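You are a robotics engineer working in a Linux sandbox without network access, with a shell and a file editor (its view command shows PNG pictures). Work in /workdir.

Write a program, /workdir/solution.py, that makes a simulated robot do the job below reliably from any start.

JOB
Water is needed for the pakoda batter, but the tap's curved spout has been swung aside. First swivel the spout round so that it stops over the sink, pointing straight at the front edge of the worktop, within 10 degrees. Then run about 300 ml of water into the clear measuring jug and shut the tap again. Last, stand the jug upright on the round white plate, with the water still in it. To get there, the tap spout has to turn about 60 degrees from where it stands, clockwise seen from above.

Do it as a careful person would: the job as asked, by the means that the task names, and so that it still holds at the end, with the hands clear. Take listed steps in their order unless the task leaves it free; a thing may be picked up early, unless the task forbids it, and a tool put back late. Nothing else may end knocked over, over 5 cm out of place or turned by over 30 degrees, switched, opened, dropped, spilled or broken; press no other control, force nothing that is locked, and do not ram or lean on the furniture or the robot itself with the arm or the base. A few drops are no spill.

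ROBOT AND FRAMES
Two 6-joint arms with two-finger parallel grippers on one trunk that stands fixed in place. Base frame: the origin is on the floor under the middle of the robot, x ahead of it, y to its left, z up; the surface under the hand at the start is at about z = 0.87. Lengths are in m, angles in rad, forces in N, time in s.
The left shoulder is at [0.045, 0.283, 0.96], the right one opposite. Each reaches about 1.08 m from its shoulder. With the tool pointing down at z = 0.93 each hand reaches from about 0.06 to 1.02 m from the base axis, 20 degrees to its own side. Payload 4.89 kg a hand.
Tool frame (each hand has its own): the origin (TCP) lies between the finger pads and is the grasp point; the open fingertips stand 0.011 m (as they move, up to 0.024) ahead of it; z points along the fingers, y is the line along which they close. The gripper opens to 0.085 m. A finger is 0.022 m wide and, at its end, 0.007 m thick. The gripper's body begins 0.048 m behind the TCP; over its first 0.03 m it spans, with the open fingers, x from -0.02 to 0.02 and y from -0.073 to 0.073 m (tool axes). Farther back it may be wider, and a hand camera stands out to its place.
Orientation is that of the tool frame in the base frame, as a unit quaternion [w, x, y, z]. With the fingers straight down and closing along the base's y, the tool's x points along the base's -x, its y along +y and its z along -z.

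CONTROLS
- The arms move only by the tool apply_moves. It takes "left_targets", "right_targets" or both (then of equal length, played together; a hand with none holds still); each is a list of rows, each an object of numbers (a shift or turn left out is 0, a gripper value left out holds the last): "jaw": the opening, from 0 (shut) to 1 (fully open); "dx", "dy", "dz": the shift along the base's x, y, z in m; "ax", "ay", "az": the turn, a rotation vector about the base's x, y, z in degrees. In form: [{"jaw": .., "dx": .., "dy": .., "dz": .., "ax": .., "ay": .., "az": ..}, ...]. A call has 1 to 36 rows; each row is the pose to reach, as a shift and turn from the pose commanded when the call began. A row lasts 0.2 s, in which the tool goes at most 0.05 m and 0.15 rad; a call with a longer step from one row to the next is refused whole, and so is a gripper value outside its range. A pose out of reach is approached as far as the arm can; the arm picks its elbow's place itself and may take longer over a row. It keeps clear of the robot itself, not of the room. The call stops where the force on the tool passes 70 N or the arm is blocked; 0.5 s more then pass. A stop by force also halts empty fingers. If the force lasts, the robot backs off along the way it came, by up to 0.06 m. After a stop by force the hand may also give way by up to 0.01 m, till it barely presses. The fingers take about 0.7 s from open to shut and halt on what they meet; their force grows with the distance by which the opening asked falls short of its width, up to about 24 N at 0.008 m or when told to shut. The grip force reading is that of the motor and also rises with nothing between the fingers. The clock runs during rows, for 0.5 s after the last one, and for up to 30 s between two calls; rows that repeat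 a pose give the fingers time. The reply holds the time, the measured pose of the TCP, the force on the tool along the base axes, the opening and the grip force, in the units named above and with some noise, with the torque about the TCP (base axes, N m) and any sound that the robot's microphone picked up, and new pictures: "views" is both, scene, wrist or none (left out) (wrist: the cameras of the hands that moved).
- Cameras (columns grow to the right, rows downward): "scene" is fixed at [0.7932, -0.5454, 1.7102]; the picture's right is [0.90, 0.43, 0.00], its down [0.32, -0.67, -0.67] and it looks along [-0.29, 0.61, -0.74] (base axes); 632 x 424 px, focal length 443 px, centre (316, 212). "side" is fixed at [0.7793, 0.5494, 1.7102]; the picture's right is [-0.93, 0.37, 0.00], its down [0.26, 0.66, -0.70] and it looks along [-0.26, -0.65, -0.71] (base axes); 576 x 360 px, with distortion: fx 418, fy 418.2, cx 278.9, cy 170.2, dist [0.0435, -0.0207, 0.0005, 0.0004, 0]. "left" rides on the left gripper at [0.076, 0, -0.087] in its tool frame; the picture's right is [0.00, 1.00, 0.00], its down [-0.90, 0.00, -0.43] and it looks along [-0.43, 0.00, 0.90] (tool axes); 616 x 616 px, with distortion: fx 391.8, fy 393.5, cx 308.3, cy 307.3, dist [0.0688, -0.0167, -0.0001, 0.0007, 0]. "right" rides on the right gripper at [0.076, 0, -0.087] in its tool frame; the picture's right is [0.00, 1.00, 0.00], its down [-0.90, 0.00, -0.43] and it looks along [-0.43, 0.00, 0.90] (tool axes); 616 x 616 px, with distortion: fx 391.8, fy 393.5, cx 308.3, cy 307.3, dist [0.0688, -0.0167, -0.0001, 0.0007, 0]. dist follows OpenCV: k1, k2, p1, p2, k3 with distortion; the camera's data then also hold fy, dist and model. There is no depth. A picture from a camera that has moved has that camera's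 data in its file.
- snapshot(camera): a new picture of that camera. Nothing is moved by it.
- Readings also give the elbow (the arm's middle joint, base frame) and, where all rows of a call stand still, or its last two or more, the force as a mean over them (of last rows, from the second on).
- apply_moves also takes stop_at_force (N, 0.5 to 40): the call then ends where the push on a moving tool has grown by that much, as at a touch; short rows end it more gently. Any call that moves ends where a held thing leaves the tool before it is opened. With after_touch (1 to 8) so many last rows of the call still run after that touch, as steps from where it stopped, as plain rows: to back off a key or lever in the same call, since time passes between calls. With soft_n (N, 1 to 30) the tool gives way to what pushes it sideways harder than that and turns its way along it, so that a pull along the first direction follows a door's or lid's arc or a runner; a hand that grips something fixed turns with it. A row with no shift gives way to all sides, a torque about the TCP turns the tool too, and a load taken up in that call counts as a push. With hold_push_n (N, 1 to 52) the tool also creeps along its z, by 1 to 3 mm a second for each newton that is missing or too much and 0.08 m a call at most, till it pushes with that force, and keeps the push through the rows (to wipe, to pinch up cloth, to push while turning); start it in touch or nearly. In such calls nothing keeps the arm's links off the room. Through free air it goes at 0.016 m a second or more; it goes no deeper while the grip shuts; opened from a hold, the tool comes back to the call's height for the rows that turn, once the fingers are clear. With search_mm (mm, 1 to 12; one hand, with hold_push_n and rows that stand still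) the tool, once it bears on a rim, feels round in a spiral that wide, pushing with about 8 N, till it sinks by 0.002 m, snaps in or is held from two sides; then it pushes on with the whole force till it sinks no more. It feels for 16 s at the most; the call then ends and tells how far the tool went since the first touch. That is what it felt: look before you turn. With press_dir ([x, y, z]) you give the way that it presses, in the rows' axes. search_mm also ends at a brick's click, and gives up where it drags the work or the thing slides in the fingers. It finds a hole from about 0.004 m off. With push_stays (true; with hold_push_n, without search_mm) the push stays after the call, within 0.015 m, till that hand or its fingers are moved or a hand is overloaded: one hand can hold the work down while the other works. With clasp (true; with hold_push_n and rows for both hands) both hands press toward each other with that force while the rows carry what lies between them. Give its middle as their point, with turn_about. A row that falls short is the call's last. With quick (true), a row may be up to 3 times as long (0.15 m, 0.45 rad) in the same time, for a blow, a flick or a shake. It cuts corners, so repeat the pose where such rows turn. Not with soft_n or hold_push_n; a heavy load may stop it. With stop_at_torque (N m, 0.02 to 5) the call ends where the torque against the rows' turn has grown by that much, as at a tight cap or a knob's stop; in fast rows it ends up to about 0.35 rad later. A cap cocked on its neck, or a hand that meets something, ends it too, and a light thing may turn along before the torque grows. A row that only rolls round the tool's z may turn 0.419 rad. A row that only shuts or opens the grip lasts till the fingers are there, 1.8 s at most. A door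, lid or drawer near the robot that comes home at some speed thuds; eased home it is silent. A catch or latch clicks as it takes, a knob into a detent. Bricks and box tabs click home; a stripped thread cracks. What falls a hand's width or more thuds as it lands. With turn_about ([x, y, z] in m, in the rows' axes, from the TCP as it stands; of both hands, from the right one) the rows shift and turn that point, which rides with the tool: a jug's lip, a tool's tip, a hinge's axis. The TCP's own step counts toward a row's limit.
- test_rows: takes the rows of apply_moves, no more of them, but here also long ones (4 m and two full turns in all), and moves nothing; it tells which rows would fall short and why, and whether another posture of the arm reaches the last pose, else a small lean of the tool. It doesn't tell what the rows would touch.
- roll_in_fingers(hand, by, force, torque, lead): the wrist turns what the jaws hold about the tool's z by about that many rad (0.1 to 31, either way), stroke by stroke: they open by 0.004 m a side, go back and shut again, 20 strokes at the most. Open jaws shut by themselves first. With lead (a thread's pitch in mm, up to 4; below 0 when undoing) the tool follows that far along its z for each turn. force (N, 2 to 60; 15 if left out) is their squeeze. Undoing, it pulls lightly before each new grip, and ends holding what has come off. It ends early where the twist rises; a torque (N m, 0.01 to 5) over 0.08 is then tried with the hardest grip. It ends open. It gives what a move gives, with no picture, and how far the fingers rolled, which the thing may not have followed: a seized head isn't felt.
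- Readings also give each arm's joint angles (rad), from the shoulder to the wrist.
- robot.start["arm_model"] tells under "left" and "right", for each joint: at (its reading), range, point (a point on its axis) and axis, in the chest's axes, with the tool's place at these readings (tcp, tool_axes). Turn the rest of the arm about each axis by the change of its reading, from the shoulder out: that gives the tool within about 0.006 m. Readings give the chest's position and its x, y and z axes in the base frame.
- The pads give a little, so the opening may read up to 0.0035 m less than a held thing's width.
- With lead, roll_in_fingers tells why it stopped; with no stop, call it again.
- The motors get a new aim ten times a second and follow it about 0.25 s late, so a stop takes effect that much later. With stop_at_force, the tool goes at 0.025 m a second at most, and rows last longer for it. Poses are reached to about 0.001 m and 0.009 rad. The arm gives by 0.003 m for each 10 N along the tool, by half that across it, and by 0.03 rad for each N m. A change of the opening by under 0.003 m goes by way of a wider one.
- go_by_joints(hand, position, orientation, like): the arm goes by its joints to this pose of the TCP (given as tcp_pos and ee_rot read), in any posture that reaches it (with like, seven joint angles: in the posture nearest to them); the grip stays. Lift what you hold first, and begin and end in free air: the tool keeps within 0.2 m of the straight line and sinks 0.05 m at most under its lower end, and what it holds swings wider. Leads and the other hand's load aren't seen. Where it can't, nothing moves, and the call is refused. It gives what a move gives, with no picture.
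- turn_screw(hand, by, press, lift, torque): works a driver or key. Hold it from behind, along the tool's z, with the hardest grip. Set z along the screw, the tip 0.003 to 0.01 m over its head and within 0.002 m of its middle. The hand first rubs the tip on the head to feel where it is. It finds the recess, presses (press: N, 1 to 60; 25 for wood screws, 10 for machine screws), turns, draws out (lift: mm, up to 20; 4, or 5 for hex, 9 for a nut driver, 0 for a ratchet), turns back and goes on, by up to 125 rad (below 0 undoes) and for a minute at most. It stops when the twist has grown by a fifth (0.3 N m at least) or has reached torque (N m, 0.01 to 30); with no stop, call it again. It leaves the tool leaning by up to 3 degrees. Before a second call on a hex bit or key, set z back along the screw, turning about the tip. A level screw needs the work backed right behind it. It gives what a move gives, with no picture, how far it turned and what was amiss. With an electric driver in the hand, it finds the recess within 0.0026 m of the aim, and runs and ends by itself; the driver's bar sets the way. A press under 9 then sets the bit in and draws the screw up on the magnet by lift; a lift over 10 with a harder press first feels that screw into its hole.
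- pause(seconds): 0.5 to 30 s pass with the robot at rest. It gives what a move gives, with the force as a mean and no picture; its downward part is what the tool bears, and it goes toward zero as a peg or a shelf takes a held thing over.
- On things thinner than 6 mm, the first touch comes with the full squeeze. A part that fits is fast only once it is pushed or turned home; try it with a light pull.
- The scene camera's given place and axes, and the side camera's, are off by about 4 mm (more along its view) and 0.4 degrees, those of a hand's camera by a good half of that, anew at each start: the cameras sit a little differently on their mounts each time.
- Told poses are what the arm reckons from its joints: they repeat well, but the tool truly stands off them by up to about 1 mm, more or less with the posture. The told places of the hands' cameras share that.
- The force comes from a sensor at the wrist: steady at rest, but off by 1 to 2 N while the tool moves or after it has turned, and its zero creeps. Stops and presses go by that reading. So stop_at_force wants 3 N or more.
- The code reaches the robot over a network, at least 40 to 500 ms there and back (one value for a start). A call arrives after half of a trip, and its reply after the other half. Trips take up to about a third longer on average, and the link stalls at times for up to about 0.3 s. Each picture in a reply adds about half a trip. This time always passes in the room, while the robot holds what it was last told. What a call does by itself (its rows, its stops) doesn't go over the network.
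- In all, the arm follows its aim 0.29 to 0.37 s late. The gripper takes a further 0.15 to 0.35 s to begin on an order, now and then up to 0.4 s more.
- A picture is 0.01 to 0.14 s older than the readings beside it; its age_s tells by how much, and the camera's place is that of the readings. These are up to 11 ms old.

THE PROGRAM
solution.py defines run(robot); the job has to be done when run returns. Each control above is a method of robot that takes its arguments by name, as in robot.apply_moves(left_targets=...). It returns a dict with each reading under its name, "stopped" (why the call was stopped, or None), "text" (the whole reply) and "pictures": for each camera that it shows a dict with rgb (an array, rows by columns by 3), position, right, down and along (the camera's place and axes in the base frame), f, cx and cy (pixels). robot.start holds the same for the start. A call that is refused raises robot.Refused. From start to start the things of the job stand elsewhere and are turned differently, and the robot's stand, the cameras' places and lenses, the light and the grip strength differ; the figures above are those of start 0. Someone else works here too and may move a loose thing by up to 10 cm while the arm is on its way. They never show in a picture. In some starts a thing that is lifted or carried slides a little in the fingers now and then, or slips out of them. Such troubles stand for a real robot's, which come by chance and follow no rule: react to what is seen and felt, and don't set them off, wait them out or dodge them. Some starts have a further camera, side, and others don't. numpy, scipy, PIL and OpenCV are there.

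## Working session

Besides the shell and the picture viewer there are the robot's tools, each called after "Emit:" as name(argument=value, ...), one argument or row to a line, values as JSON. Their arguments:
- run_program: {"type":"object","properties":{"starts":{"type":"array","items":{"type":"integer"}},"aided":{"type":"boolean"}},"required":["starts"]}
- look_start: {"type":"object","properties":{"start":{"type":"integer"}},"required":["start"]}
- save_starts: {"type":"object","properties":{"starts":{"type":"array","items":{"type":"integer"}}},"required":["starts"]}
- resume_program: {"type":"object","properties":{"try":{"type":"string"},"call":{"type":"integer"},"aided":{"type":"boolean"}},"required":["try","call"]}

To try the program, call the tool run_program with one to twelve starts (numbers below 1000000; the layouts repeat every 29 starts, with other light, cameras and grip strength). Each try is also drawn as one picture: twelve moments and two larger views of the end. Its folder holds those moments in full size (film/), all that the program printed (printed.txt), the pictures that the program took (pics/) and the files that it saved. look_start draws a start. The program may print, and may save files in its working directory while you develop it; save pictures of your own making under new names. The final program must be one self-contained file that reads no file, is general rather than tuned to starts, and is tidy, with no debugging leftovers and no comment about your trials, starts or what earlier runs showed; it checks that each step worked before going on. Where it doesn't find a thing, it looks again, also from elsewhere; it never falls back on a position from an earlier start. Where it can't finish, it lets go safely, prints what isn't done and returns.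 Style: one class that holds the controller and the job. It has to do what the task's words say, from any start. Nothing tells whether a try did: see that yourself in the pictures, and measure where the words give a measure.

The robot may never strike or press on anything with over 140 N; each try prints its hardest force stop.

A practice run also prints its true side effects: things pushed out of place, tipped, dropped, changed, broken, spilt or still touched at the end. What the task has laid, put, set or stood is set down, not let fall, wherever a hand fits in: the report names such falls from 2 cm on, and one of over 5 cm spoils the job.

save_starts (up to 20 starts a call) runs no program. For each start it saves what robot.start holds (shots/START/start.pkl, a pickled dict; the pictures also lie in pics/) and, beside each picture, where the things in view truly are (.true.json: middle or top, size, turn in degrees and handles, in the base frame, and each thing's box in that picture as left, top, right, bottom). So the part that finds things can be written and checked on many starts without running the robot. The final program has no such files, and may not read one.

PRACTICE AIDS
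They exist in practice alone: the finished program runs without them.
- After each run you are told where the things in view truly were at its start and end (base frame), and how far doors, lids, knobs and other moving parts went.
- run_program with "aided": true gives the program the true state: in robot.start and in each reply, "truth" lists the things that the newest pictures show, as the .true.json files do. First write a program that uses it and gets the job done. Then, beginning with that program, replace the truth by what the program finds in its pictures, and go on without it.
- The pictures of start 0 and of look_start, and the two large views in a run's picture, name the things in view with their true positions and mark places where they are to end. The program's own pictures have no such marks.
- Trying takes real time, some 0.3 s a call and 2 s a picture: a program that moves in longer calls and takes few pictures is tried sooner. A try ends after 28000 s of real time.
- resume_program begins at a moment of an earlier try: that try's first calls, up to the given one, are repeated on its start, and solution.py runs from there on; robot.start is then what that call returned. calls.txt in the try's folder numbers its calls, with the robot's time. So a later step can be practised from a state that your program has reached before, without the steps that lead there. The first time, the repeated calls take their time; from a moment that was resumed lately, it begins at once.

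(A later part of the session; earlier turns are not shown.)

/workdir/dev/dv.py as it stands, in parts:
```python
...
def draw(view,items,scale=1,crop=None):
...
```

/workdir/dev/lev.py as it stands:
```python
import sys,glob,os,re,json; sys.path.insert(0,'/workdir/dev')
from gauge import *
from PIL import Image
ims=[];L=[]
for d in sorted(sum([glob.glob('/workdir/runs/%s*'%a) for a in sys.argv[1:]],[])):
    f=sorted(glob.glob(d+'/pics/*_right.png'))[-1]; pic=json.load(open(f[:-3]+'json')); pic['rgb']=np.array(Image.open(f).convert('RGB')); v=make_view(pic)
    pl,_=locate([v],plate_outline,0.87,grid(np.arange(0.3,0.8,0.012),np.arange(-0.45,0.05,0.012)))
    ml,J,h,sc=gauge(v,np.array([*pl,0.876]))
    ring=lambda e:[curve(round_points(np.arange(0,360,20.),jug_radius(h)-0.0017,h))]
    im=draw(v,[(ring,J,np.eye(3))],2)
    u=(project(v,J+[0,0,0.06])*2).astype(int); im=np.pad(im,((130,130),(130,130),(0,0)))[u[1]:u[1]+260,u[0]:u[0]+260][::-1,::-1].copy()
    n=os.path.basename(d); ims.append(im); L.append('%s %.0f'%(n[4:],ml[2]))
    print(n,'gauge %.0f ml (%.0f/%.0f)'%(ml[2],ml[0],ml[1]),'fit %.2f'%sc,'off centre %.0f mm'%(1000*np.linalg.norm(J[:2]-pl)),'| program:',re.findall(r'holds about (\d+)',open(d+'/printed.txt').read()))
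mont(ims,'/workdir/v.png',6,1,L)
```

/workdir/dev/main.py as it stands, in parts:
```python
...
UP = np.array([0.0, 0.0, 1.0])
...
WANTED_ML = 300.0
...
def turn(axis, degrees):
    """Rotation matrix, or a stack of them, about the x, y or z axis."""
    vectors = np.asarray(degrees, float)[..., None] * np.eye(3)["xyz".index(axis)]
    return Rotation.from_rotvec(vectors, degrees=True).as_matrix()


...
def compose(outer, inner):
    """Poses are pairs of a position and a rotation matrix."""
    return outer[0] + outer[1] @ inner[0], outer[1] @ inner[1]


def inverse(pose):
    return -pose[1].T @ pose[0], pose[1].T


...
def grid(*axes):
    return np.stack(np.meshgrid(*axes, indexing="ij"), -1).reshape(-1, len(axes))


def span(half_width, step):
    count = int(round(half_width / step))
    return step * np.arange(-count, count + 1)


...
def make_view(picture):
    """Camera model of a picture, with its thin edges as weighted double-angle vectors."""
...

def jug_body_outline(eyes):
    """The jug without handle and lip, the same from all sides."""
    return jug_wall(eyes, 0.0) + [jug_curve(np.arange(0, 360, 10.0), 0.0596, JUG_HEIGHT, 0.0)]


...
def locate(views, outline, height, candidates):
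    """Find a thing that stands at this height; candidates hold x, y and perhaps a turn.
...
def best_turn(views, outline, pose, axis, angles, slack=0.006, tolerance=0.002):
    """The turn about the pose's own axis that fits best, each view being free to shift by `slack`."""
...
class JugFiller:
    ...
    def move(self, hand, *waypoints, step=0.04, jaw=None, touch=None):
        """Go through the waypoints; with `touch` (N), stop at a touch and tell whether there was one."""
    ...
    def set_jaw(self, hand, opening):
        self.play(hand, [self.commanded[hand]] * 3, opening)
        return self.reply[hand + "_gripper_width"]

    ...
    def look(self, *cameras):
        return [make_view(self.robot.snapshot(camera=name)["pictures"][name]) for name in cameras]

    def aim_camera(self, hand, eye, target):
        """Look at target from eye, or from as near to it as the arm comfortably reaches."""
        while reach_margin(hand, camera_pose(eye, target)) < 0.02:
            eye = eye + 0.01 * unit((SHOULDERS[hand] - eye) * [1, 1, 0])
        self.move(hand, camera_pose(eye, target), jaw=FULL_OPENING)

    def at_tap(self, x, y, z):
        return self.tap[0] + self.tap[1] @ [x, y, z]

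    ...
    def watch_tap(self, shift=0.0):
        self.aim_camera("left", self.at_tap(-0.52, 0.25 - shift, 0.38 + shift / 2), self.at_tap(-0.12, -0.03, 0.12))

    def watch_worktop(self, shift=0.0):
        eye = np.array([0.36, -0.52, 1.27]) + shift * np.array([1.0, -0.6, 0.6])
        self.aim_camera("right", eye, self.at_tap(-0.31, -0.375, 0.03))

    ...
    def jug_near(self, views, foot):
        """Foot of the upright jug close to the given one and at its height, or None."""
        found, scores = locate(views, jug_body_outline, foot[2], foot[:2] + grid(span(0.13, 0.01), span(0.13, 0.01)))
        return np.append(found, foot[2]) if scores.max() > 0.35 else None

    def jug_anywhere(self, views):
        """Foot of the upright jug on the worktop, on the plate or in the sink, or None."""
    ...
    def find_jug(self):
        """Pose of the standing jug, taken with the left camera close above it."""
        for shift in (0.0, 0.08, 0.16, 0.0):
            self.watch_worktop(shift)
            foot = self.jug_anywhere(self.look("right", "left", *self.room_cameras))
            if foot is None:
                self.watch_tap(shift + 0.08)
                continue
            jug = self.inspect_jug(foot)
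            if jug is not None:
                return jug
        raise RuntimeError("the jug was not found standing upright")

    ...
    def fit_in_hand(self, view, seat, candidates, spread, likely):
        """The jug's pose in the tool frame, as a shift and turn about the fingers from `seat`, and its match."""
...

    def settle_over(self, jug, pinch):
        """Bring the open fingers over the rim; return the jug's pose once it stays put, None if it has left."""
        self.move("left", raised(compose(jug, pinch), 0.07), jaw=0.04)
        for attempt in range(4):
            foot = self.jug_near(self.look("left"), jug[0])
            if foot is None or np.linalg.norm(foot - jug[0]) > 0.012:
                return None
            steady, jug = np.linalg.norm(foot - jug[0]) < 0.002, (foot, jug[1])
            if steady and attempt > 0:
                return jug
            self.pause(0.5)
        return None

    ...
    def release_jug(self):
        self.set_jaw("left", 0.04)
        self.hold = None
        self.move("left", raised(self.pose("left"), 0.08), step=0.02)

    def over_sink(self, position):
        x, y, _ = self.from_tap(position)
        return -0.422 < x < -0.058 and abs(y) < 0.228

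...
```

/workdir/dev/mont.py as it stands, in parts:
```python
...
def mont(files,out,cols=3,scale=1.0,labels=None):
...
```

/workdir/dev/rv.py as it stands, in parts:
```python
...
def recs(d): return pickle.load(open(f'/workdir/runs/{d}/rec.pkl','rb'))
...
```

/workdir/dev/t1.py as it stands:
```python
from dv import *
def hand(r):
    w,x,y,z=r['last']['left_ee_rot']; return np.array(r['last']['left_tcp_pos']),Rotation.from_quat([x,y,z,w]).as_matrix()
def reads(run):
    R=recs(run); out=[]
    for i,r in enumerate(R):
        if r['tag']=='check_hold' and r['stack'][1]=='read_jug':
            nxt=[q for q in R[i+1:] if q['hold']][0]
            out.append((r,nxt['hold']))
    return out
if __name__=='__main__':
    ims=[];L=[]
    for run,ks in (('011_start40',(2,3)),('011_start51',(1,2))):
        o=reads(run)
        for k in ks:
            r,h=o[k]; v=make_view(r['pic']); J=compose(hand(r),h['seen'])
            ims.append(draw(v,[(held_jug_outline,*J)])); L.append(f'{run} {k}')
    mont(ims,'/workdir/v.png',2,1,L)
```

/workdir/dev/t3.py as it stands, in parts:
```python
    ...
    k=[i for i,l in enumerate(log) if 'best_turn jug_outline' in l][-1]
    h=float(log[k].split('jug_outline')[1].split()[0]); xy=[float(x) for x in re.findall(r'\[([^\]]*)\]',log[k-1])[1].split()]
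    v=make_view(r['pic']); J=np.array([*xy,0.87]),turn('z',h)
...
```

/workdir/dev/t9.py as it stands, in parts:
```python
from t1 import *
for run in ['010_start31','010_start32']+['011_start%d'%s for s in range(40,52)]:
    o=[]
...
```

View /workdir/runs/012_start63/film.png

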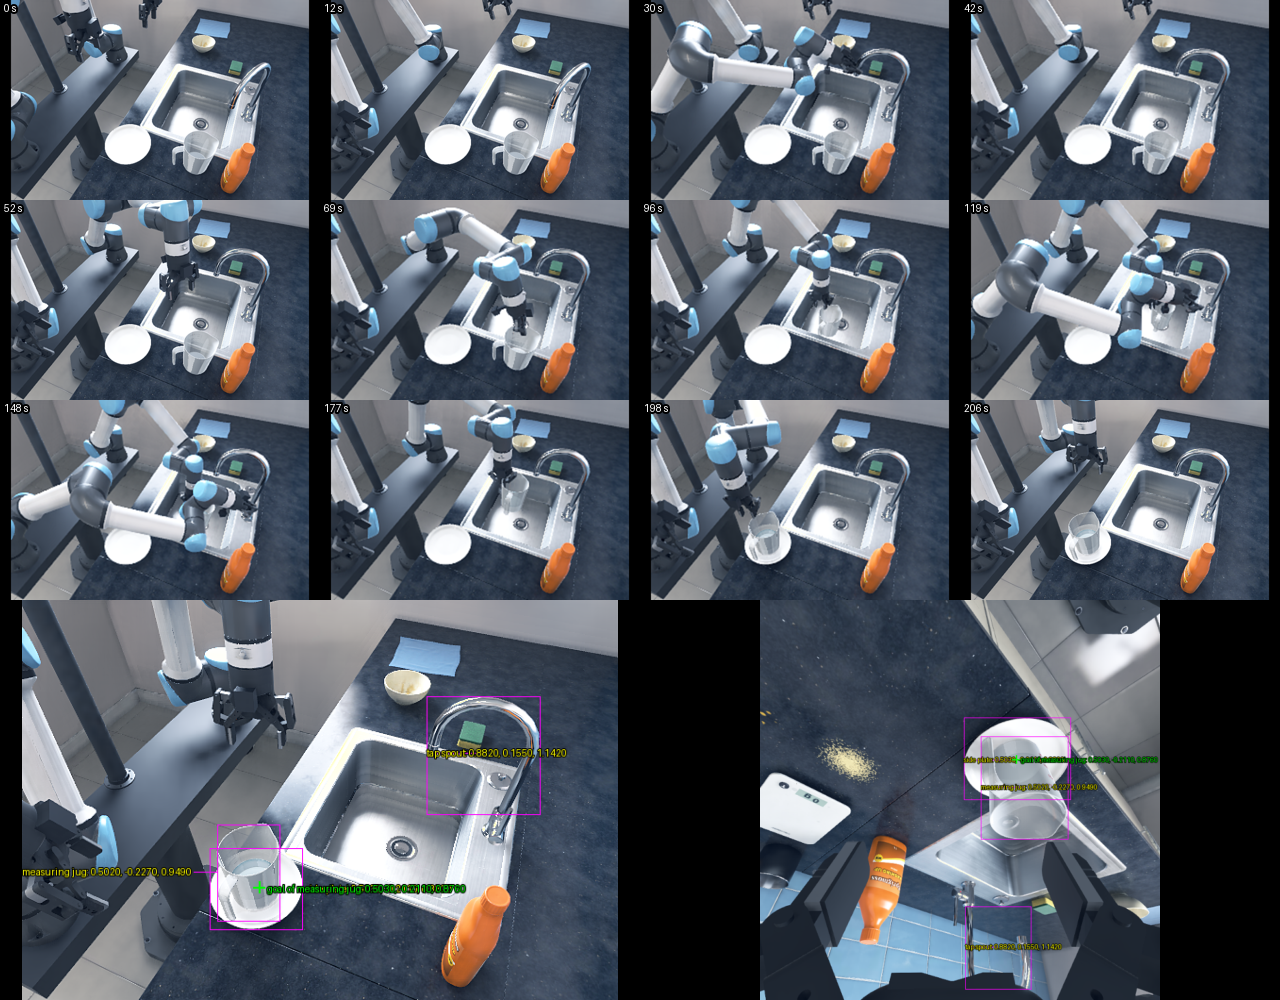

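```bash
cd /workdir/dev; cat > t10.py <<'E'
from t1 import *
import re
rng=np.random.default_rng(1)
def one(run):
    R=[r for r in recs(run) if r['cam']=='left' and r['tag'] in('inspect_jug','settle_over','pinch') and 'fit' not in r['tag']]
    log=[l for l in open(f'../runs/{run}/log.txt') if 'locate jug_body' in l and len(l.split('[')[-1].split())==1]
    out=[]; k=0; prev=None
    for r in R:
        if r['tag']=='pinch' and prev=='pinch': prev=None; continue
        prev=r['tag']; l=log[k]; k+=1
        z=float(l.split('jug_body_outline')[1].split()[0]); xy=np.array([float(x) for x in re.findall(r'\[([^\]]*)\]',l)[1].split()])
        if run=='012_start64' and xy[0]<0.7: xy=np.array([0.7305,-0.0915])
        v=make_view(r['pic']); g=grid(span(0.024,0.006),span(0.024,0.006))
        f,sc=locate([v],jug_body_outline,z,xy+g+rng.normal(0,0.002,2)); nul=[]
        for _ in range(4):
            a=rng.uniform(0,6.28); c=xy+rng.uniform(0.03,0.1)*np.array([np.cos(a),np.sin(a)])
            f2,s2=locate([v],jug_body_outline,z,c+g); nul.append(s2[0] if np.linalg.norm(f2-c)<0.012 else -s2[0]*(np.linalg.norm(f2-xy)>0.01))
        out.append((r['tag'],sc[0],np.linalg.norm(f-xy),nul))
    return out
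from multiprocessing import Pool
with Pool(2) as p: O=sum(p.map(one,['011_start%d'%s for s in range(40,52)]+['012_start%d'%s for s in (53,56,63,64)]),[])
for tag in ('inspect_jug','settle_over','pinch'):
    o=[x for x in O if x[0]==tag]; n=np.concatenate([x[3] for x in o])
    print(tag,len(o),'true min',np.sort([x[1] for x in o])[:4],'err max',max(x[2] for x in o),'null in place',np.sort(n)[-4:],'null elsewhere',np.sort(-n)[-4:])
E
OMP_NUM_THREADS=1 python3 t10.py
```

```text
inspect_jug 21 true min [0.534 0.544 0.63  0.633] err max 7.834236269265682e-05 null in place [-0.    -0.    -0.     0.151] null elsewhere [0.228 0.238 0.261 0.409]
settle_over 45 true min [0.32  0.465 0.469 0.474] err max 0.002430717222116662 null in place [-0.    -0.    -0.     0.173] null elsewhere [0.45  0.452 0.459 0.459]
pinch 20 true min [0.448 0.49  0.492 0.526] err max 0.00017110986681102461 null in place [-0.     0.076  0.167  0.176] null elsewhere [0.319 0.416 0.416 0.46 ]
```

```bash
cd /workdir/dev; cat > ed.py <<'E'
class Ed:
    def __init__(s,f='/workdir/dev/main.py'): s.f=f; s.s=open(f).read()
    def rep(s,a,b,n=1):
        assert s.s.count(a)==n,(s.s.count(a),a); s.s=s.s.replace(a,b)
    def between(s,a,b,new):
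        i=s.s.index(a); k=s.s.index(b,i); s.s=s.s[:i]+new+s.s[k:]
    def save(s): open(s.f,'w').write(s.s)
E
python3 - <<'E'
from ed import Ed
e=Ed()
e.between('    def jug_near(','    def jug_anywhere','''    def jug_at(self, views, foot, within=0.012):
        """The jug's exact foot if it stands upright at about this one, else None."""
        nearby = foot[:2] + grid(span(0.024, 0.006), span(0.024, 0.006))
        found, scores = locate(views, jug_body_outline, foot[2], nearby)
        if scores.max() > 0.3 and np.linalg.norm(found - foot[:2]) < within:
            return np.append(found, foot[2])
        return None

''')
e.between('    def find_jug(self):','    # ------------------------------------------------------------ holding the jug','''    def find_jug(self):
        """Pose of the standing jug, found from afar and then taken with the left camera close above it."""
        for shift in (0.0, 0.0, 0.08, 0.16, 0.0):
            self.watch_worktop(shift)
            foot = self.jug_anywhere(self.look("right", "left", *self.room_cameras))
            if foot is None:
                self.watch_tap(shift + 0.08)
                continue
            eye = self.at_tap(-0.45, 0.1, 0.33) if self.over_sink(foot) else foot + self.tap[1] @ [-0.19, 0.14, 0.36]
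            self.aim_camera("left", eye, foot + 0.07 * UP)
            views = self.look("left", "right", "scene")
            foot = self.jug_at(views[:1], foot, within=0.02)
            if foot is not None:
                handle, _ = best_turn(views, jug_outline, (foot, np.eye(3)), "z", np.arange(-180, 180, 4.0))
                return foot, turn("z", handle)
        raise RuntimeError("the jug was not found standing upright")

''')
e.rep('''            foot = self.jug_near(self.look("left"), jug[0])
            if foot is None or np.linalg.norm(foot - jug[0]) > 0.012:
                return None
''','''            foot = self.jug_at(self.look("left"), jug[0])
            if foot is None:
                return None
''')
e.between('''        if not self.move("left", hand, touch=6):''','''        self.release_jug()
        return False''','''        in_place = not self.move("left", hand, touch=6) and self.jug_at(self.look("left"), jug[0]) is not None
        if in_place and 0.002 < self.set_jaw("left", 0) < 0.012:
            offsets = span(0.006, 0.003)
            seen, score = self.fit_in_hand(
                self.look("left")[0], inverse(pinch), grid(offsets, offsets, offsets, [0], [0], span(8, 4)),
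                [0.002, 0.0015, 0.002, 1, 1, 1.5], [0.004, 0.003, 0.004, 1.5, 1.5, 5])
            if score > 0.3:
                self.hold = SimpleNamespace(planned=inverse(pinch), first_seen=seen, seen=seen)
                return True
''')
e.rep('''            foot = self.jug_near(self.look("right", "left", "scene"), self.plate)
            if foot is not None:
                return np.linalg.norm(foot - self.plate) < 0.02
''','''            if self.jug_at(self.look("right", "left", "scene"), self.plate, within=0.02) is not None:
                return True
''')
e.rep('''            if missing < 15:
                return
''','''            if missing < 12:
                break
''')
e.rep('''        raise RuntimeError(f"the jug holds only about {self.water:.0f} ml")
''','''        if self.water < WANTED_ML - 25:
            raise RuntimeError(f"the jug holds only about {self.water:.0f} ml")
''')
e.save()
E
python3 -c "import main"; grep -n "jug_near\|inspect_jug" main.py; cat main.py hook.py > ../solution.py
```

```text
(no output)
```

Emit:
run_program(
  starts=[52,54,55,57,59,62,65,66,67,68,87,60],
)

```text
start 52: the program ran to its end; ended at 178 s after 120 calls; force stops 0; side effects: none; picture: runs/013_start52/film.png
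truly, at the start (base frame, m): tap spout middle [0.871, 0.138, 1.142], turned to 60.0 degrees (shut 0.0, open 60.0); measuring jug middle [0.72, -0.184, 0.942], turned -90.0 degrees; side plate top [0.521, -0.161, 0.876], turned -85.0 degrees; side plate middle [0.521, -0.161, 0.88], turned -85.0 degrees
truly, at the end (base frame, m): tap spout middle [0.832, 0.205, 1.142], turned to 0.1 degrees (shut 0.0, open 60.0); measuring jug middle [0.519, -0.176, 0.949], turned -90.0 degrees; side plate top [0.521, -0.161, 0.876], turned -85.0 degrees; side plate middle [0.521, -0.161, 0.88], turned -85.0 degrees; lid middle [0.89, -0.15, 1.109], turned -90.0 degrees
truly, parts that move: tap spout turns from 0 (shut) to 60 (open) degrees: 60 at the start, 0.1 to 60 on the way, 0.1 at the end; tap lever turns from 0 (shut) to 40 (open) degrees: 0 at the start, 0 to 0.1 on the way, -0 at the end; kitchen scale tare button slides from 0 (shut) to 2 (open) mm: -0 at the start, -0 to -0 on the way, -0 at the end
The spout stands 0.0 degrees from straight.
The jug holds about 310 ml and the tap is shut.
The jug stands on the plate.

start 54: the program ran to its end; ended at 148 s after 93 calls; force stops 0; side effects: none; picture: runs/013_start54/film.png
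truly, at the start (base frame, m): tap spout middle [0.821, 0.188, 1.142], turned to 60.0 degrees (shut 0.0, open 60.0); measuring jug middle [0.672, -0.149, 0.942], turned 174.0 degrees; side plate top [0.45, -0.11, 0.876], turned -90.0 degrees; side plate middle [0.45, -0.11, 0.88], turned -90.0 degrees
truly, at the end (base frame, m): tap spout middle [0.782, 0.256, 1.142], turned to -0.2 degrees (shut 0.0, open 60.0); measuring jug middle [0.438, -0.121, 0.949], turned -140.0 degrees; side plate top [0.45, -0.11, 0.876], turned -90.0 degrees; side plate middle [0.45, -0.11, 0.88], turned -90.0 degrees; lid middle [0.84, -0.1, 1.109], turned -90.0 degrees
truly, parts that move: tap spout turns from 0 (shut) to 60 (open) degrees: 60 at the start, -0.2 to 60 on the way, -0.2 at the end; tap lever turns from 0 (shut) to 40 (open) degrees: 0 at the start, 0 to 0.1 on the way, -0 at the end; kitchen scale tare button slides from 0 (shut) to 2 (open) mm: -0 at the start, -0 to -0 on the way, -0 at the end
The spout stands 0.0 degrees from straight.
The jug holds about 313 ml and the tap is shut.
The jug stands on the plate.

start 55: the program ran to its end; ended at 164 s after 91 calls; force stops 0; side effects: none; picture: runs/013_start55/film.png
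truly, at the start (base frame, m): tap spout middle [0.871, 0.138, 1.142], turned to 60.0 degrees (shut 0.0, open 60.0); measuring jug middle [0.642, -0.18, 0.942], turned -84.0 degrees; side plate top [0.442, -0.164, 0.876], turned -86.0 degrees; side plate middle [0.442, -0.164, 0.88], turned -86.0 degrees
truly, at the end (base frame, m): tap spout middle [0.832, 0.204, 1.142], turned to 0.7 degrees (shut 0.0, open 60.0); measuring jug middle [0.44, -0.181, 0.949], turned -94.0 degrees; side plate top [0.442, -0.164, 0.876], turned -86.0 degrees; side plate middle [0.442, -0.164, 0.88], turned -86.0 degrees
truly, parts that move: tap spout turns from 0 (shut) to 60 (open) degrees: 60 at the start, 0.7 to 60 on the way, 0.7 at the end; tap lever turns from 0 (shut) to 40 (open) degrees: 0 at the start, 0 to 0 on the way, -0 at the end; kitchen scale tare button slides from 0 (shut) to 2 (open) mm: -0 at the start, -0 to -0 on the way, -0 at the end
The spout stands 0.0 degrees from straight.
The jug holds about 308 ml and the tap is shut.
The jug stands on the plate.

start 57: the program ran to its end; ended at 151 s after 96 calls; force stops 0; side effects: none; picture: runs/013_start57/film.png
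truly, at the start (base frame, m): tap spout middle [0.871, 0.138, 1.142], turned to 60.0 degrees (shut 0.0, open 60.0); measuring jug middle [0.727, -0.136, 0.942], turned 105.0 degrees; side plate top [0.5, -0.16, 0.876], turned -90.0 degrees
truly, at the end (base frame, m): tap spout middle [0.832, 0.206, 1.142], turned to -0.4 degrees (shut 0.0, open 60.0); measuring jug middle [0.49, -0.151, 0.949], turned 137.0 degrees; side plate top [0.5, -0.16, 0.876], turned -90.0 degrees; side plate middle [0.5, -0.16, 0.88], turned -90.0 degrees; lid middle [0.89, -0.15, 1.109], turned -90.0 degrees
truly, parts that move: tap spout turns from 0 (shut) to 60 (open) degrees: 60 at the start, -0.4 to 60 on the way, -0.4 at the end; tap lever turns from 0 (shut) to 40 (open) degrees: 0 at the start, 0 to 0.1 on the way, 0 at the end; kitchen scale tare button slides from 0 (shut) to 2 (open) mm: -0 at the start, -0 to -0 on the way, -0 at the end
The spout stands 0.0 degrees from straight.
The jug holds about 300 ml and the tap is shut.
The jug stands on the plate.

start 59: the program ran to its end; ended at 225 s after 120 calls; force stops 0; side effects: none; picture: runs/013_start59/film.png
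truly, at the start (base frame, m): tap spout middle [0.871, 0.088, 1.142], turned to 60.0 degrees (shut 0.0, open 60.0); measuring jug middle [0.7, -0.191, 0.942], turned 180.0 degrees; side plate top [0.487, -0.199, 0.876], turned -98.0 degrees; side plate middle [0.487, -0.199, 0.88], turned -98.0 degrees
truly, at the end (base frame, m): tap spout middle [0.832, 0.156, 1.142], turned to -0.3 degrees (shut 0.0, open 60.0); measuring jug middle [0.486, -0.214, 0.949], turned -96.0 degrees; side plate top [0.487, -0.199, 0.876], turned -98.0 degrees; side plate middle [0.487, -0.199, 0.88], turned -98.0 degrees
truly, parts that move: tap spout turns from 0 (shut) to 60 (open) degrees: 60 at the start, -0.3 to 60 on the way, -0.3 at the end; tap lever turns from 0 (shut) to 40 (open) degrees: 0 at the start, 0 to 0.1 on the way, -0 at the end; kitchen scale tare button slides from 0 (shut) to 2 (open) mm: -0 at the start, -0 to -0 on the way, -0 at the end
The spout stands 0.0 degrees from straight.
The jug holds about 296 ml and the tap is shut.
The jug stands on the plate.

start 62: the program ran to its end; ended at 162 s after 93 calls; force stops 0; side effects: none; picture: runs/013_start62/film.png
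truly, at the start (base frame, m): tap spout middle [0.821, 0.138, 1.142], turned to 60.0 degrees (shut 0.0, open 60.0); measuring jug middle [0.696, -0.151, 0.942], turned -177.0 degrees; side plate top [0.45, -0.16, 0.876], turned -90.0 degrees; side plate middle [0.45, -0.16, 0.88], turned -90.0 degrees
truly, at the end (base frame, m): tap spout middle [0.782, 0.206, 1.142], turned to -0.6 degrees (shut 0.0, open 60.0); measuring jug middle [0.435, -0.168, 0.949], turned -150.0 degrees; side plate middle [0.45, -0.16, 0.88], turned -90.0 degrees; lid middle [0.84, -0.15, 1.109], turned -90.0 degrees
truly, parts that move: tap spout turns from 0 (shut) to 60 (open) degrees: 60 at the start, -0.6 to 60 on the way, -0.6 at the end; tap lever turns from 0 (shut) to 40 (open) degrees: 0 at the start, 0 to 0.1 on the way, 0 at the end; kitchen scale tare button slides from 0 (shut) to 2 (open) mm: -0 at the start, -0 to -0 on the way, -0 at the end
The spout stands 0.0 degrees from straight.
The jug holds about 302 ml and the tap is shut.
The jug stands on the plate.

start 65: the program ran to its end; ended at 139 s after 91 calls; force stops 0; side effects: none; picture: runs/013_start65/film.png
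truly, at the start (base frame, m): tap spout middle [0.871, 0.088, 1.142], turned to 60.0 degrees (shut 0.0, open 60.0); measuring jug middle [0.722, -0.187, 0.942], turned 1.0 degrees; side plate top [0.5, -0.21, 0.876], turned -90.0 degrees
truly, at the end (base frame, m): tap spout middle [0.832, 0.157, 1.142], turned to -1.0 degrees (shut 0.0, open 60.0); measuring jug middle [0.513, -0.2, 0.949], turned 26.0 degrees; side plate top [0.5, -0.21, 0.876], turned -90.0 degrees; side plate middle [0.5, -0.21, 0.88], turned -90.0 degrees
truly, parts that move: tap spout turns from 0 (shut) to 60 (open) degrees: 60 at the start, -1 to 60 on the way, -1 at the end; tap lever turns from 0 (shut) to 40 (open) degrees: 0 at the start, 0 to 0.2 on the way, 0 at the end; kitchen scale tare button slides from 0 (shut) to 2 (open) mm: -0 at the start, -0 to -0 on the way, -0 at the end
The spout stands -1.5 degrees from straight.
The jug holds about 298 ml and the tap is shut.
The jug stands on the plate.

start 66: the program ran to its end; ended at 151 s after 91 calls; force stops 0; side effects: none; picture: runs/013_start66/film.png
truly, at the start (base frame, m): tap spout middle [0.871, 0.188, 1.142], turned to 60.0 degrees (shut 0.0, open 60.0); measuring jug middle [0.727, -0.084, 0.942], turned -103.0 degrees; side plate top [0.5, -0.11, 0.876], turned -90.0 degrees; side plate middle [0.5, -0.11, 0.88], turned -90.0 degrees
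truly, at the end (base frame, m): tap spout middle [0.832, 0.257, 1.142], turned to -1.0 degrees (shut 0.0, open 60.0); measuring jug middle [0.498, -0.123, 0.949], turned -91.0 degrees; side plate middle [0.5, -0.11, 0.88], turned -90.0 degrees
truly, parts that move: tap spout turns from 0 (shut) to 60 (open) degrees: 60 at the start, -1 to 60 on the way, -1 at the end; tap lever turns from 0 (shut) to 40 (open) degrees: 0 at the start, 0 to 0.4 on the way, 0 at the end; kitchen scale tare button slides from 0 (shut) to 2 (open) mm: -0 at the start, -0 to -0 on the way, -0 at the end
The spout stands -1.5 degrees from straight.
The jug holds about 306 ml and the tap is shut.
The jug stands on the plate.

start 67: the program ran to its end; ended at 149 s after 93 calls; force stops 0; side effects: none; picture: runs/013_start67/film.png
truly, at the start (base frame, m): tap spout middle [0.821, 0.138, 1.142], turned to 60.0 degrees (shut 0.0, open 60.0); measuring jug middle [0.688, -0.157, 0.942], turned 96.0 degrees; side plate top [0.45, -0.16, 0.876], turned -90.0 degrees; side plate middle [0.45, -0.16, 0.88], turned -90.0 degrees
truly, at the end (base frame, m): tap spout middle [0.782, 0.207, 1.142], turned to -1.2 degrees (shut 0.0, open 60.0); measuring jug middle [0.443, -0.145, 0.949], turned 112.0 degrees; side plate top [0.45, -0.16, 0.876], turned -90.0 degrees; side plate middle [0.45, -0.16, 0.88], turned -90.0 degrees; lid middle [0.84, -0.15, 1.109], turned -90.0 degrees
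truly, parts that move: tap spout turns from 0 (shut) to 60 (open) degrees: 60 at the start, -1.2 to 60 on the way, -1.2 at the end; tap lever turns from 0 (shut) to 40 (open) degrees: 0 at the start, 0 to 0.3 on the way, 0 at the end; kitchen scale tare button slides from 0 (shut) to 2 (open) mm: -0 at the start, -0 to -0 on the way, -0 at the end
The spout stands -1.5 degrees from straight.
The jug holds about 310 ml and the tap is shut.
The jug stands on the plate.

start 68: the program ran to its end; ended at 163 s after 106 calls; force stops 0; side effects: none; picture: runs/013_start68/film.png
truly, at the start (base frame, m): tap spout middle [0.871, 0.088, 1.142], turned to 60.0 degrees (shut 0.0, open 60.0); measuring jug middle [0.729, -0.222, 0.942], turned 91.0 degrees; side plate top [0.478, -0.219, 0.876], turned 8.0 degrees; side plate middle [0.478, -0.219, 0.88], turned 8.0 degrees
truly, at the end (base frame, m): tap spout middle [0.832, 0.156, 1.142], turned to -0.7 degrees (shut 0.0, open 60.0); measuring jug middle [0.477, -0.205, 0.949], turned 87.0 degrees; side plate top [0.478, -0.219, 0.876], turned 8.0 degrees; side plate middle [0.478, -0.219, 0.88], turned 8.0 degrees
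truly, parts that move: tap spout turns from 0 (shut) to 60 (open) degrees: 60 at the start, -0.7 to 60 on the way, -0.7 at the end; tap lever turns from 0 (shut) to 40 (open) degrees: 0 at the start, 0 to 0.1 on the way, 0 at the end; kitchen scale tare button slides from 0 (shut) to 2 (open) mm: -0 at the start, -0 to -0 on the way, -0 at the end
The spout stands 0.0 degrees from straight.
The jug holds about 290 ml and the tap is shut.
The jug stands on the plate.

start 87: the program ran to its end; ended at 184 s after 91 calls; force stops 0; side effects: none; picture: runs/013_start87/film.png
truly, at the start (base frame, m): tap spout middle [0.871, 0.138, 1.142], turned to 60.0 degrees (shut 0.0, open 60.0); measuring jug middle [0.7, -0.145, 0.942], turned -113.0 degrees; side plate top [0.459, -0.161, 0.876], turned 0.0 degrees; side plate middle [0.459, -0.161, 0.88], turned 0.0 degrees
truly, at the end (base frame, m): tap spout middle [0.832, 0.204, 1.142], turned to 1.1 degrees (shut 0.0, open 60.0); measuring jug middle [0.458, -0.178, 0.949], turned -90.0 degrees; side plate top [0.459, -0.161, 0.876], turned 0.0 degrees; side plate middle [0.459, -0.161, 0.88], turned 0.0 degrees
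truly, parts that move: tap spout turns from 0 (shut) to 60 (open) degrees: 60 at the start, 1.1 to 60 on the way, 1.1 at the end; tap lever turns from 0 (shut) to 40 (open) degrees: 0 at the start, 0 to 0 on the way, -0 at the end; kitchen scale tare button slides from 0 (shut) to 2 (open) mm: -0 at the start, -0 to -0 on the way, -0 at the end
The spout stands 1.5 degrees from straight.
The jug holds about 298 ml and the tap is shut.
The jug stands on the plate.

start 60: the program ran to its end; ended at 255 s after 173 calls; force stops 0; side effects: jug is still touched; picture: runs/013_start60/film.png
truly, at the start (base frame, m): tap spout middle [0.921, 0.088, 1.142], turned to 60.0 degrees (shut 0.0, open 60.0); measuring jug middle [0.793, -0.197, 0.942], turned -102.0 degrees; side plate top [0.55, -0.21, 0.876], turned -90.0 degrees
truly, at the end (base frame, m): tap spout middle [0.882, 0.155, 1.142], turned to -0.0 degrees (shut 0.0, open 60.0); measuring jug middle [0.543, -0.201, 0.974], turned -95.0 degrees; side plate top [0.55, -0.21, 0.876], turned -90.0 degrees; side plate middle [0.55, -0.21, 0.88], turned -90.0 degrees; bottle of washing-up liquid middle [0.94, -0.2, 0.994], turned -90.0 degrees
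truly, parts that move: tap spout turns from 0 (shut) to 60 (open) degrees: 60 at the start, -0 to 60 on the way, -0 at the end; tap lever turns from 0 (shut) to 40 (open) degrees: 0 at the start, 0 to 5.6 on the way, -0 at the end; kitchen scale tare button slides from 0 (shut) to 2 (open) mm: -0 at the start, -0 to -0 on the way, -0 at the end
The spout stands 0.0 degrees from straight.
Trouble: the right hand fell short of its aim.
The spout stands 0.0 degrees from straight.
The jug holds about 291 ml and the tap is shut.
Trouble: the left hand fell short of its aim.
Trouble while letting go: the left hand fell short of its aim.
Not done: stand the jug on the plate.
```

```bash
cd /workdir/dev; python3 lev.py 013; grep -v "fit_in_hand" ../runs/013_start60/log.txt | cut -c1-420
```

```text
013_start52 gauge 305 ml (313/298) fit 0.54 off centre 2 mm | program: ['310']
013_start54 gauge 304 ml (306/302) fit 0.71 off centre 2 mm | program: ['313']
013_start55 gauge 329 ml (313/345) fit 0.62 off centre 5 mm | program: ['308']
013_start57 gauge 305 ml (306/304) fit 0.66 off centre 3 mm | program: ['300']
013_start59 gauge 303 ml (306/300) fit 0.59 off centre 1 mm | program: ['296']
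013_start60 gauge 504 ml (487/522) fit 0.09 off centre 20 mm | program: ['291']
013_start62 gauge 310 ml (310/310) fit 0.66 off centre 3 mm | program: ['302']
013_start65 gauge 476 ml (487/466) fit 0.17 off centre 34 mm | program: ['298']
013_start66 gauge 313 ml (308/317) fit 0.70 off centre 2 mm | program: ['306']
013_start67 gauge 296 ml (292/300) fit 0.65 off centre 5 mm | program: ['310']
013_start68 gauge 293 ml (300/286) fit 0.78 off centre 1 mm | program: ['290']
013_start87 gauge 309 ml (313/306) fit 0.63 off centre 4 mm | program: ['298']
[  0.0] locate sink_outline 0.87 [0.9634 0.1585 0.2721] [0.71 0.32 0.55 0.48]
[  5.2] locate sink_outline 0.87 [0.9632 0.1573 0.2409] [0.57 0.71 0.32 0.55 0.48]
[  9.8] best_turn spout_outline 60.0 0.56
[ 31.1] best_turn spout_outline 0.0 0.63
[ 38.5] locate jug_body_outline 0.87 [ 0.7995 -0.1836] [0.74 0.67 0.72 0.79]
[ 44.1] locate jug_body_outline 0.87 [ 0.7981 -0.184 ] [0.68]
[ 44.1] best_turn jug_outline -104.0 0.74
[ 44.1] plan_pinch bearing 185 pitch 70 heading -86
[ 48.4] locate jug_body_outline 0.87 [ 0.8256 -0.1926] [0.54]
[ 50.2] play left ['left hand out of reach, approached as far as the arm can: row 2 (row 2: joint 3 at its end (1 is at the shoulder); short by 0.007 m and 0.0 rad)']
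[ 51.4] locate jug_body_outline 0.87 [ 0.8269 -0.1909] [0.73 0.61 0.75 0.8 ]
[ 55.9] locate jug_body_outline 0.87 [ 0.8273 -0.1919] [0.66]
[ 55.9] best_turn jug_outline -100.0 0.72
[ 55.9] plan_pinch bearing 195 pitch 60 heading -77
[ 59.9] locate jug_body_outline 0.87 [ 0.8253 -0.1917] [0.34]
[ 61.6] locate jug_body_outline 0.87 [ 0.8257 -0.1941] [0.34]
[ 63.3] locate jug_body_outline 0.87 [ 0.8253 -0.1917] [0.34]
[ 65.0] locate jug_body_outline 0.87 [ 0.8253 -0.1918] [0.35]
[ 69.9] locate jug_body_outline 0.87 [ 0.8256 -0.1925] [0.47]
[ 90.0] play left stopped in row 9 (left hand): the force on the tool changed by as much as was asked; the commanded pose now li [0.0, -0.3, 0.3]
[ 94.1] set_jug_down [0.7034 0.0912 0.698 ] [0.7045 0.0904 0.6993]
[ 94.1] plan_pinch bearing 180 pitch 86 heading -90
[ 96.1] locate jug_body_outline 0.699 [0.7031 0.0877] [0.45]
[ 97.8] locate jug_body_outline 0.699 [0.7033 0.0878] [0.38]
[102.7] locate jug_body_outline 0.699 [0.7022 0.0877] [0.42]
[116.2] best_turn lever_outline 0.0 0.93
[118.8] water_in None
[118.8] read_jug weight 69
[127.0] take_lever [-0.88, 0.37, -0.08] 0.012
[127.0] lever_angles 514 28
[128.2] play right ['right hand out of reach, approached as far as the arm can: row 2 (row 2: the arm would meet the other arm; short by 0.01 m and 0.087 rad)']
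[128.2] work_lever None 0.012
[130.4] water_in None
[130.4] read_jug weight 40
[135.8] play right ['right hand out of reach, approached as far as the arm can: row 1 (row 1: the arm would meet the other arm; short by 0.035 m and 0.017 rad)']
[139.4] play left stopped in row 15 (left hand): the force on the tool changed by as much as was asked; the commanded pose now l [1.2, 0.3, -1.1]
[154.0] best_turn spout_outline 0.0 0.54
[158.3] locate jug_body_outline 0.87 [ 0.9668 -0.1893] [0.22 0.18 0.27 0.23]
[158.3] locate jug_body_outline 0.698 [0.7428 0.2046] [0.63 0.57 0.68 0.16]
[163.1] locate jug_body_outline 0.698 [0.7412 0.2007] [0.54]
[163.1] best_turn jug_outline -92.0 0.59
[163.1] plan_pinch bearing 190 pitch 86 heading -80
[167.8] locate jug_body_outline 0.698 [0.7376 0.1984] [0.52]
[169.5] locate jug_body_outline 0.698 [0.7374 0.1983] [0.55]
[174.5] locate jug_body_outline 0.698 [0.7374 0.1985] [0.54]
[187.7] best_turn lever_outline -6.0 1.02
[190.2] water_in 363
[190.2] read_jug weight 528
[198.2] take_lever [-2.75, 5.42, -0.04] 0.0112
[198.2] lever_angles 514 28
[205.4] work_lever [-7.72, 3.29, 0.92] 0.0112
[207.6] water_in None
[207.6] read_jug weight 819
[214.9] water_in None
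[214.9] read_jug weight 818
[214.9] best_turn lever_outline -1.0 0.95
[221.2] water_in None
[221.2] read_jug weight 812
[231.2] locate plate_outline 0.87 [ 0.5538 -0.2077] [0.94 0.91 0.47]
[237.2] locate plate_outline 0.87 [ 0.5523 -0.2101] [0.7  0.45 0.68 0.78]
[241.4] play left ['left hand out of reach, approached as far as the arm can: row 4 (row 4: joint 3 at its end (1 is at the shoulder); short by 0.003 m and 0.07 rad)']
[241.4] locate plate_outline 0.87 [ 0.5534 -0.2086] [0.72 0.28 0.67 0.72]
[244.8] play left ['left hand out of reach, approached as far as the arm can: row 1 (row 1: joint 3 at its end (1 is at the shoulder); short by 0.004 m and 0.087 rad)']
[244.8] locate plate_outline 0.87 [ 0.5534 -0.2085] [0.71 0.26 0.68 0.73]
[248.7] play left ['left hand out of reach, approached as far as the arm can: row 1 (row 1: joint 3 at its end (1 is at the shoulder); short by 0.004 m and 0.087 rad)']
[248.7] locate plate_outline 0.87 [ 0.5535 -0.2083] [0.73 0.25 0.68 0.72]
[252.3] play left ['left hand out of reach, approached as far as the arm can: row 1 (row 1: joint 3 at its end (1 is at the shoulder); short by 0.005 m and 0.017 rad)']
[255.1] play left ['left hand out of reach, approached as far as the arm can: row 9 (row 9: joint 3 at its end (1 is at the shoulder); short by 0.003 m and 0.017 rad)']
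[255.1] cpu 30.050513902 pictures 90
```

View /workdir/runs/013_start60/film.png

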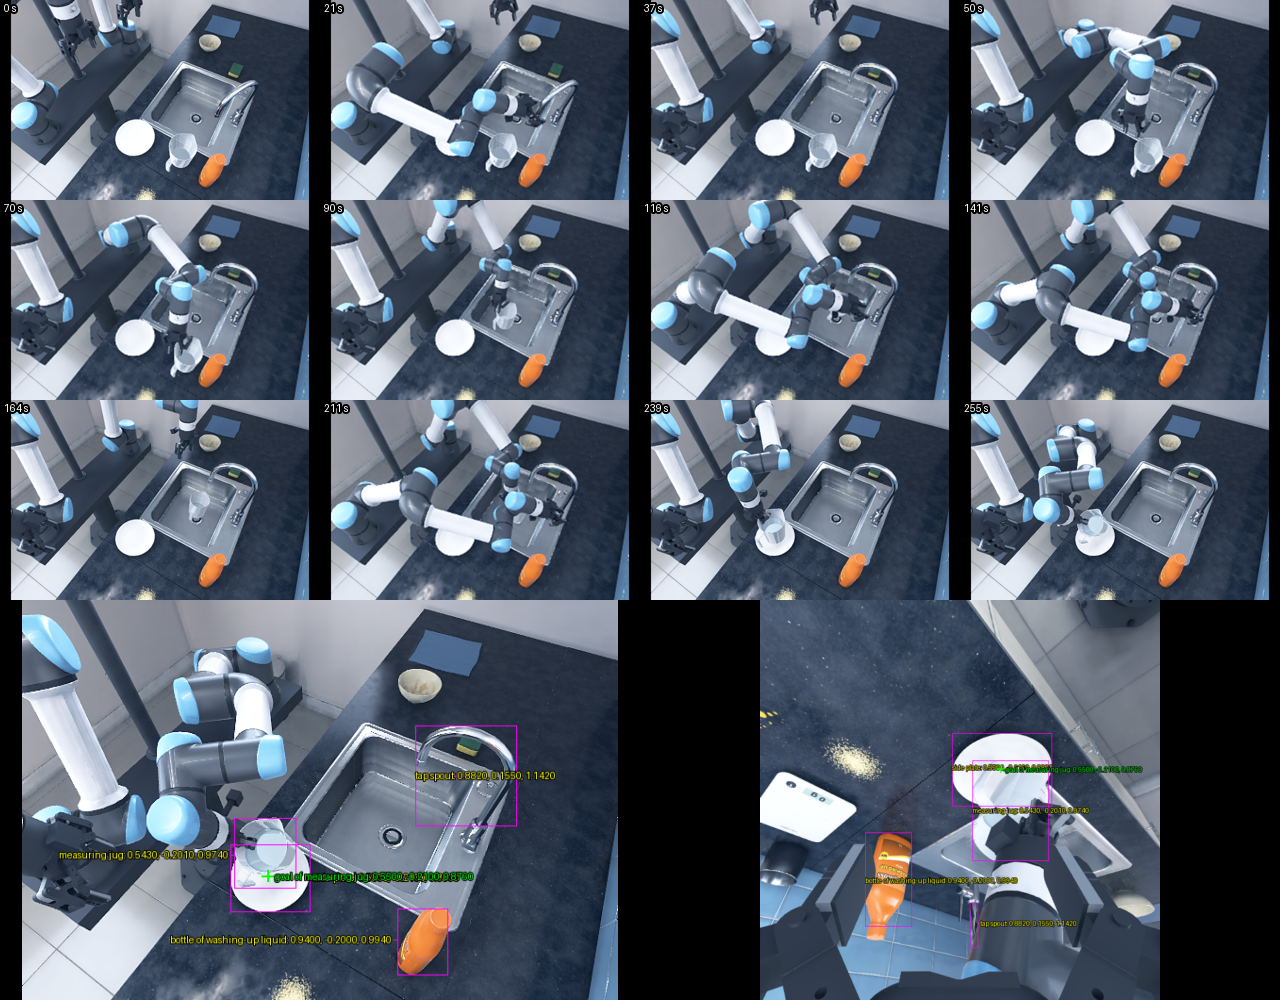

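```bash
cd /workdir/dev; grep "fit_in_hand" ../runs/013_start60/log.txt | cut -c1-100; cat > t11.py <<'E'
from t1 import *
import sys
R=recs(sys.argv[1]); ims=[];L=[]
I=[i for i,r in enumerate(R) if r['tag']=='check_hold']
for k in map(int,sys.argv[2:]):
    i=I[k]; r=R[i]; nx=[q for q in R[i+1:] if q['hold']]; h=nx[0]['hold'] if nx else r['hold']
    ims.append(draw(make_view(r['pic']),[(held_jug_outline,*compose(hand(r),h['seen']))])); L.append('%d t=%.0f %s'%(k,r['last']['time_s'],r['stack'][1]))
print([(k,round(R[i]['last']['time_s'])) for k,i in enumerate(I)])
mont(ims,'/workdir/v.png',4,0.58,L)
E
python3 t11.py 013_start60 0 3 4 6 8 9 10 11 14 15 16 -1
```

```text
[ 72.5] fit_in_hand [-3. -3. -3.] [-0. -0.  2.] 0.58 w 0.0068
[ 74.7] fit_in_hand [0. 0. 0.] [ 0.  0. -0.] 0.53 w 0.0068
[ 74.7] fit_in_hand [0. 0. 0.] [0. 0. 0.] 0.53 w 0.0068
[ 77.1] fit_in_hand [-0.  0.  0.] [0. 0. 0.] 0.62 w 0.0068
[ 77.1] fit_in_hand [-0.  0.  1.] [ 0.  0. -0.] 0.62 w 0.0068
[ 81.4] fit_in_hand [-0. -0. -0.] [ 0. -0.  0.] 0.55 w 0.0068
[ 81.4] fit_in_hand [-1.  0.  0.] [0. 0. 0.] 0.55 w 0.0068
[ 84.8] fit_in_hand [0. 0. 0.] [-0. -0. -0.] 0.57 w 0.0068
[ 84.8] fit_in_hand [-0.  0.  1.] [-0. -0. -0.] 0.57 w 0.0068
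[105.2] fit_in_hand [ 1. -1. -3.] [-0. -0.  3.] 0.57 w 0.0048
[107.5] fit_in_hand [-0.  0. -0.] [ 0. -0.  0.] 0.46 w 0.0052
[107.5] fit_in_hand [ 3. -1.  5.] [  0. -28.  -0.] 0.54 w 0.0052
[110.4] fit_in_hand [ 0. -0. -0.] [-0. -0. -0.] 0.56 w 0.0048
[110.4] fit_in_hand [2. 0. 1.] [ 1. -0.  2.] 0.65 w 0.0048
[118.8] fit_in_hand [ 0. -0. -0.] [-0.  0. -0.] 0.65 w 0.0048
[118.8] fit_in_hand [ 2. -0. -1.] [ 1. -0.  2.] 0.67 w 0.0048
[130.4] fit_in_hand [ 0. -0. -1.] [-0. -0. -0.] 0.66 w 0.0048
[130.4] fit_in_hand [ 2.  0. -1.] [ 1. -0.  2.] 0.66 w 0.0048
[177.0] fit_in_hand [ 1. -1. -5.] [-0. -0.  3.] 0.65 w 0.0044
[179.3] fit_in_hand [0. 0. 0.] [ 0. -0. -0.] 0.63 w 0.0044
[179.3] fit_in_hand [1. 0. 0.] [ 0. -0.  1.] 0.63 w 0.0044
[181.8] fit_in_hand [-0.  0. -0.] [0. 0. 0.] 0.64 w 0.0044
[181.8] fit_in_hand [1. 1. 0.] [ 0. -0.  1.] 0.65 w 0.0044
[190.2] fit_in_hand [-0.  0. -0.] [ 0. -0.  0.] 0.63 w 0.0044
[190.2] fit_in_hand [1. 1. 0.] [ 1. -0.  1.] 0.63 w 0.0044
[207.6] fit_in_hand [ 0. -0.  0.] [-0.  0.  0.] 0.65 w 0.0044
[207.6] fit_in_hand [2. 0. 0.] [ 0. -0.  2.] 0.65 w 0.0044
[214.9] fit_in_hand [ 0.  0. -0.] [ 0. -0.  0.] 0.65 w 0.0044
[214.9] fit_in_hand [ 2.  0. -0.] [ 1. -0.  1.] 0.65 w 0.0044
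[221.2] fit_in_hand [ 0. -0. -0.] [ 0. -0.  0.] 0.63 w 0.0044
[221.2] fit_in_hand [ 2.  0. -0.] [ 1. -0.  2.] 0.63 w 0.0044
[231.2] fit_in_hand [ 0. -0.  0.] [ 0. -0.  0.] 0.67 w 0.0044
[231.2] fit_in_hand [2. 0. 0.] [ 1. -0.  2.] 0.68 w 0.0044
[237.2] fit_in_hand [ 0.  0. -0.] [ 0. -0.  0.] 0.4 w 0.0044
[237.2] fit_in_hand [-19.  -1.  16.] [ -2. -32.   1.] 0.5 w 0.0044
[241.4] fit_in_hand [ 0.  0. -0.] [-0.  0. -0.] 0.44 w 0.0044
[241.4] fit_in_hand [ 2. -1.  9.] [ -0. -28.   1.] 0.47 w 0.0044
[244.8] fit_in_hand [ 0. -0. -0.] [ 0. -0.  0.] 0.48 w 0.0044
[244.8] fit_in_hand [ 2. -1. 10.] [ -1. -29.   1.] 0.55 w 0.0044
[248.7] fit_in_hand [ 0.  0. -1.] [-0. -0. -0.] 0.48 w 0.0044
[248.7] fit_in_hand [-1. -1. 17.] [ -1. -29.   3.] 0.57 w 0.0044
[(0, 75), (1, 77), (2, 81), (3, 85), (4, 108), (5, 110), (6, 119), (7, 130), (8, 179), (9, 182), (10, 190), (11, 208), (12, 215), (13, 221), (14, 231), (15, 237), (16, 241), (17, 245), (18, 249)]
```

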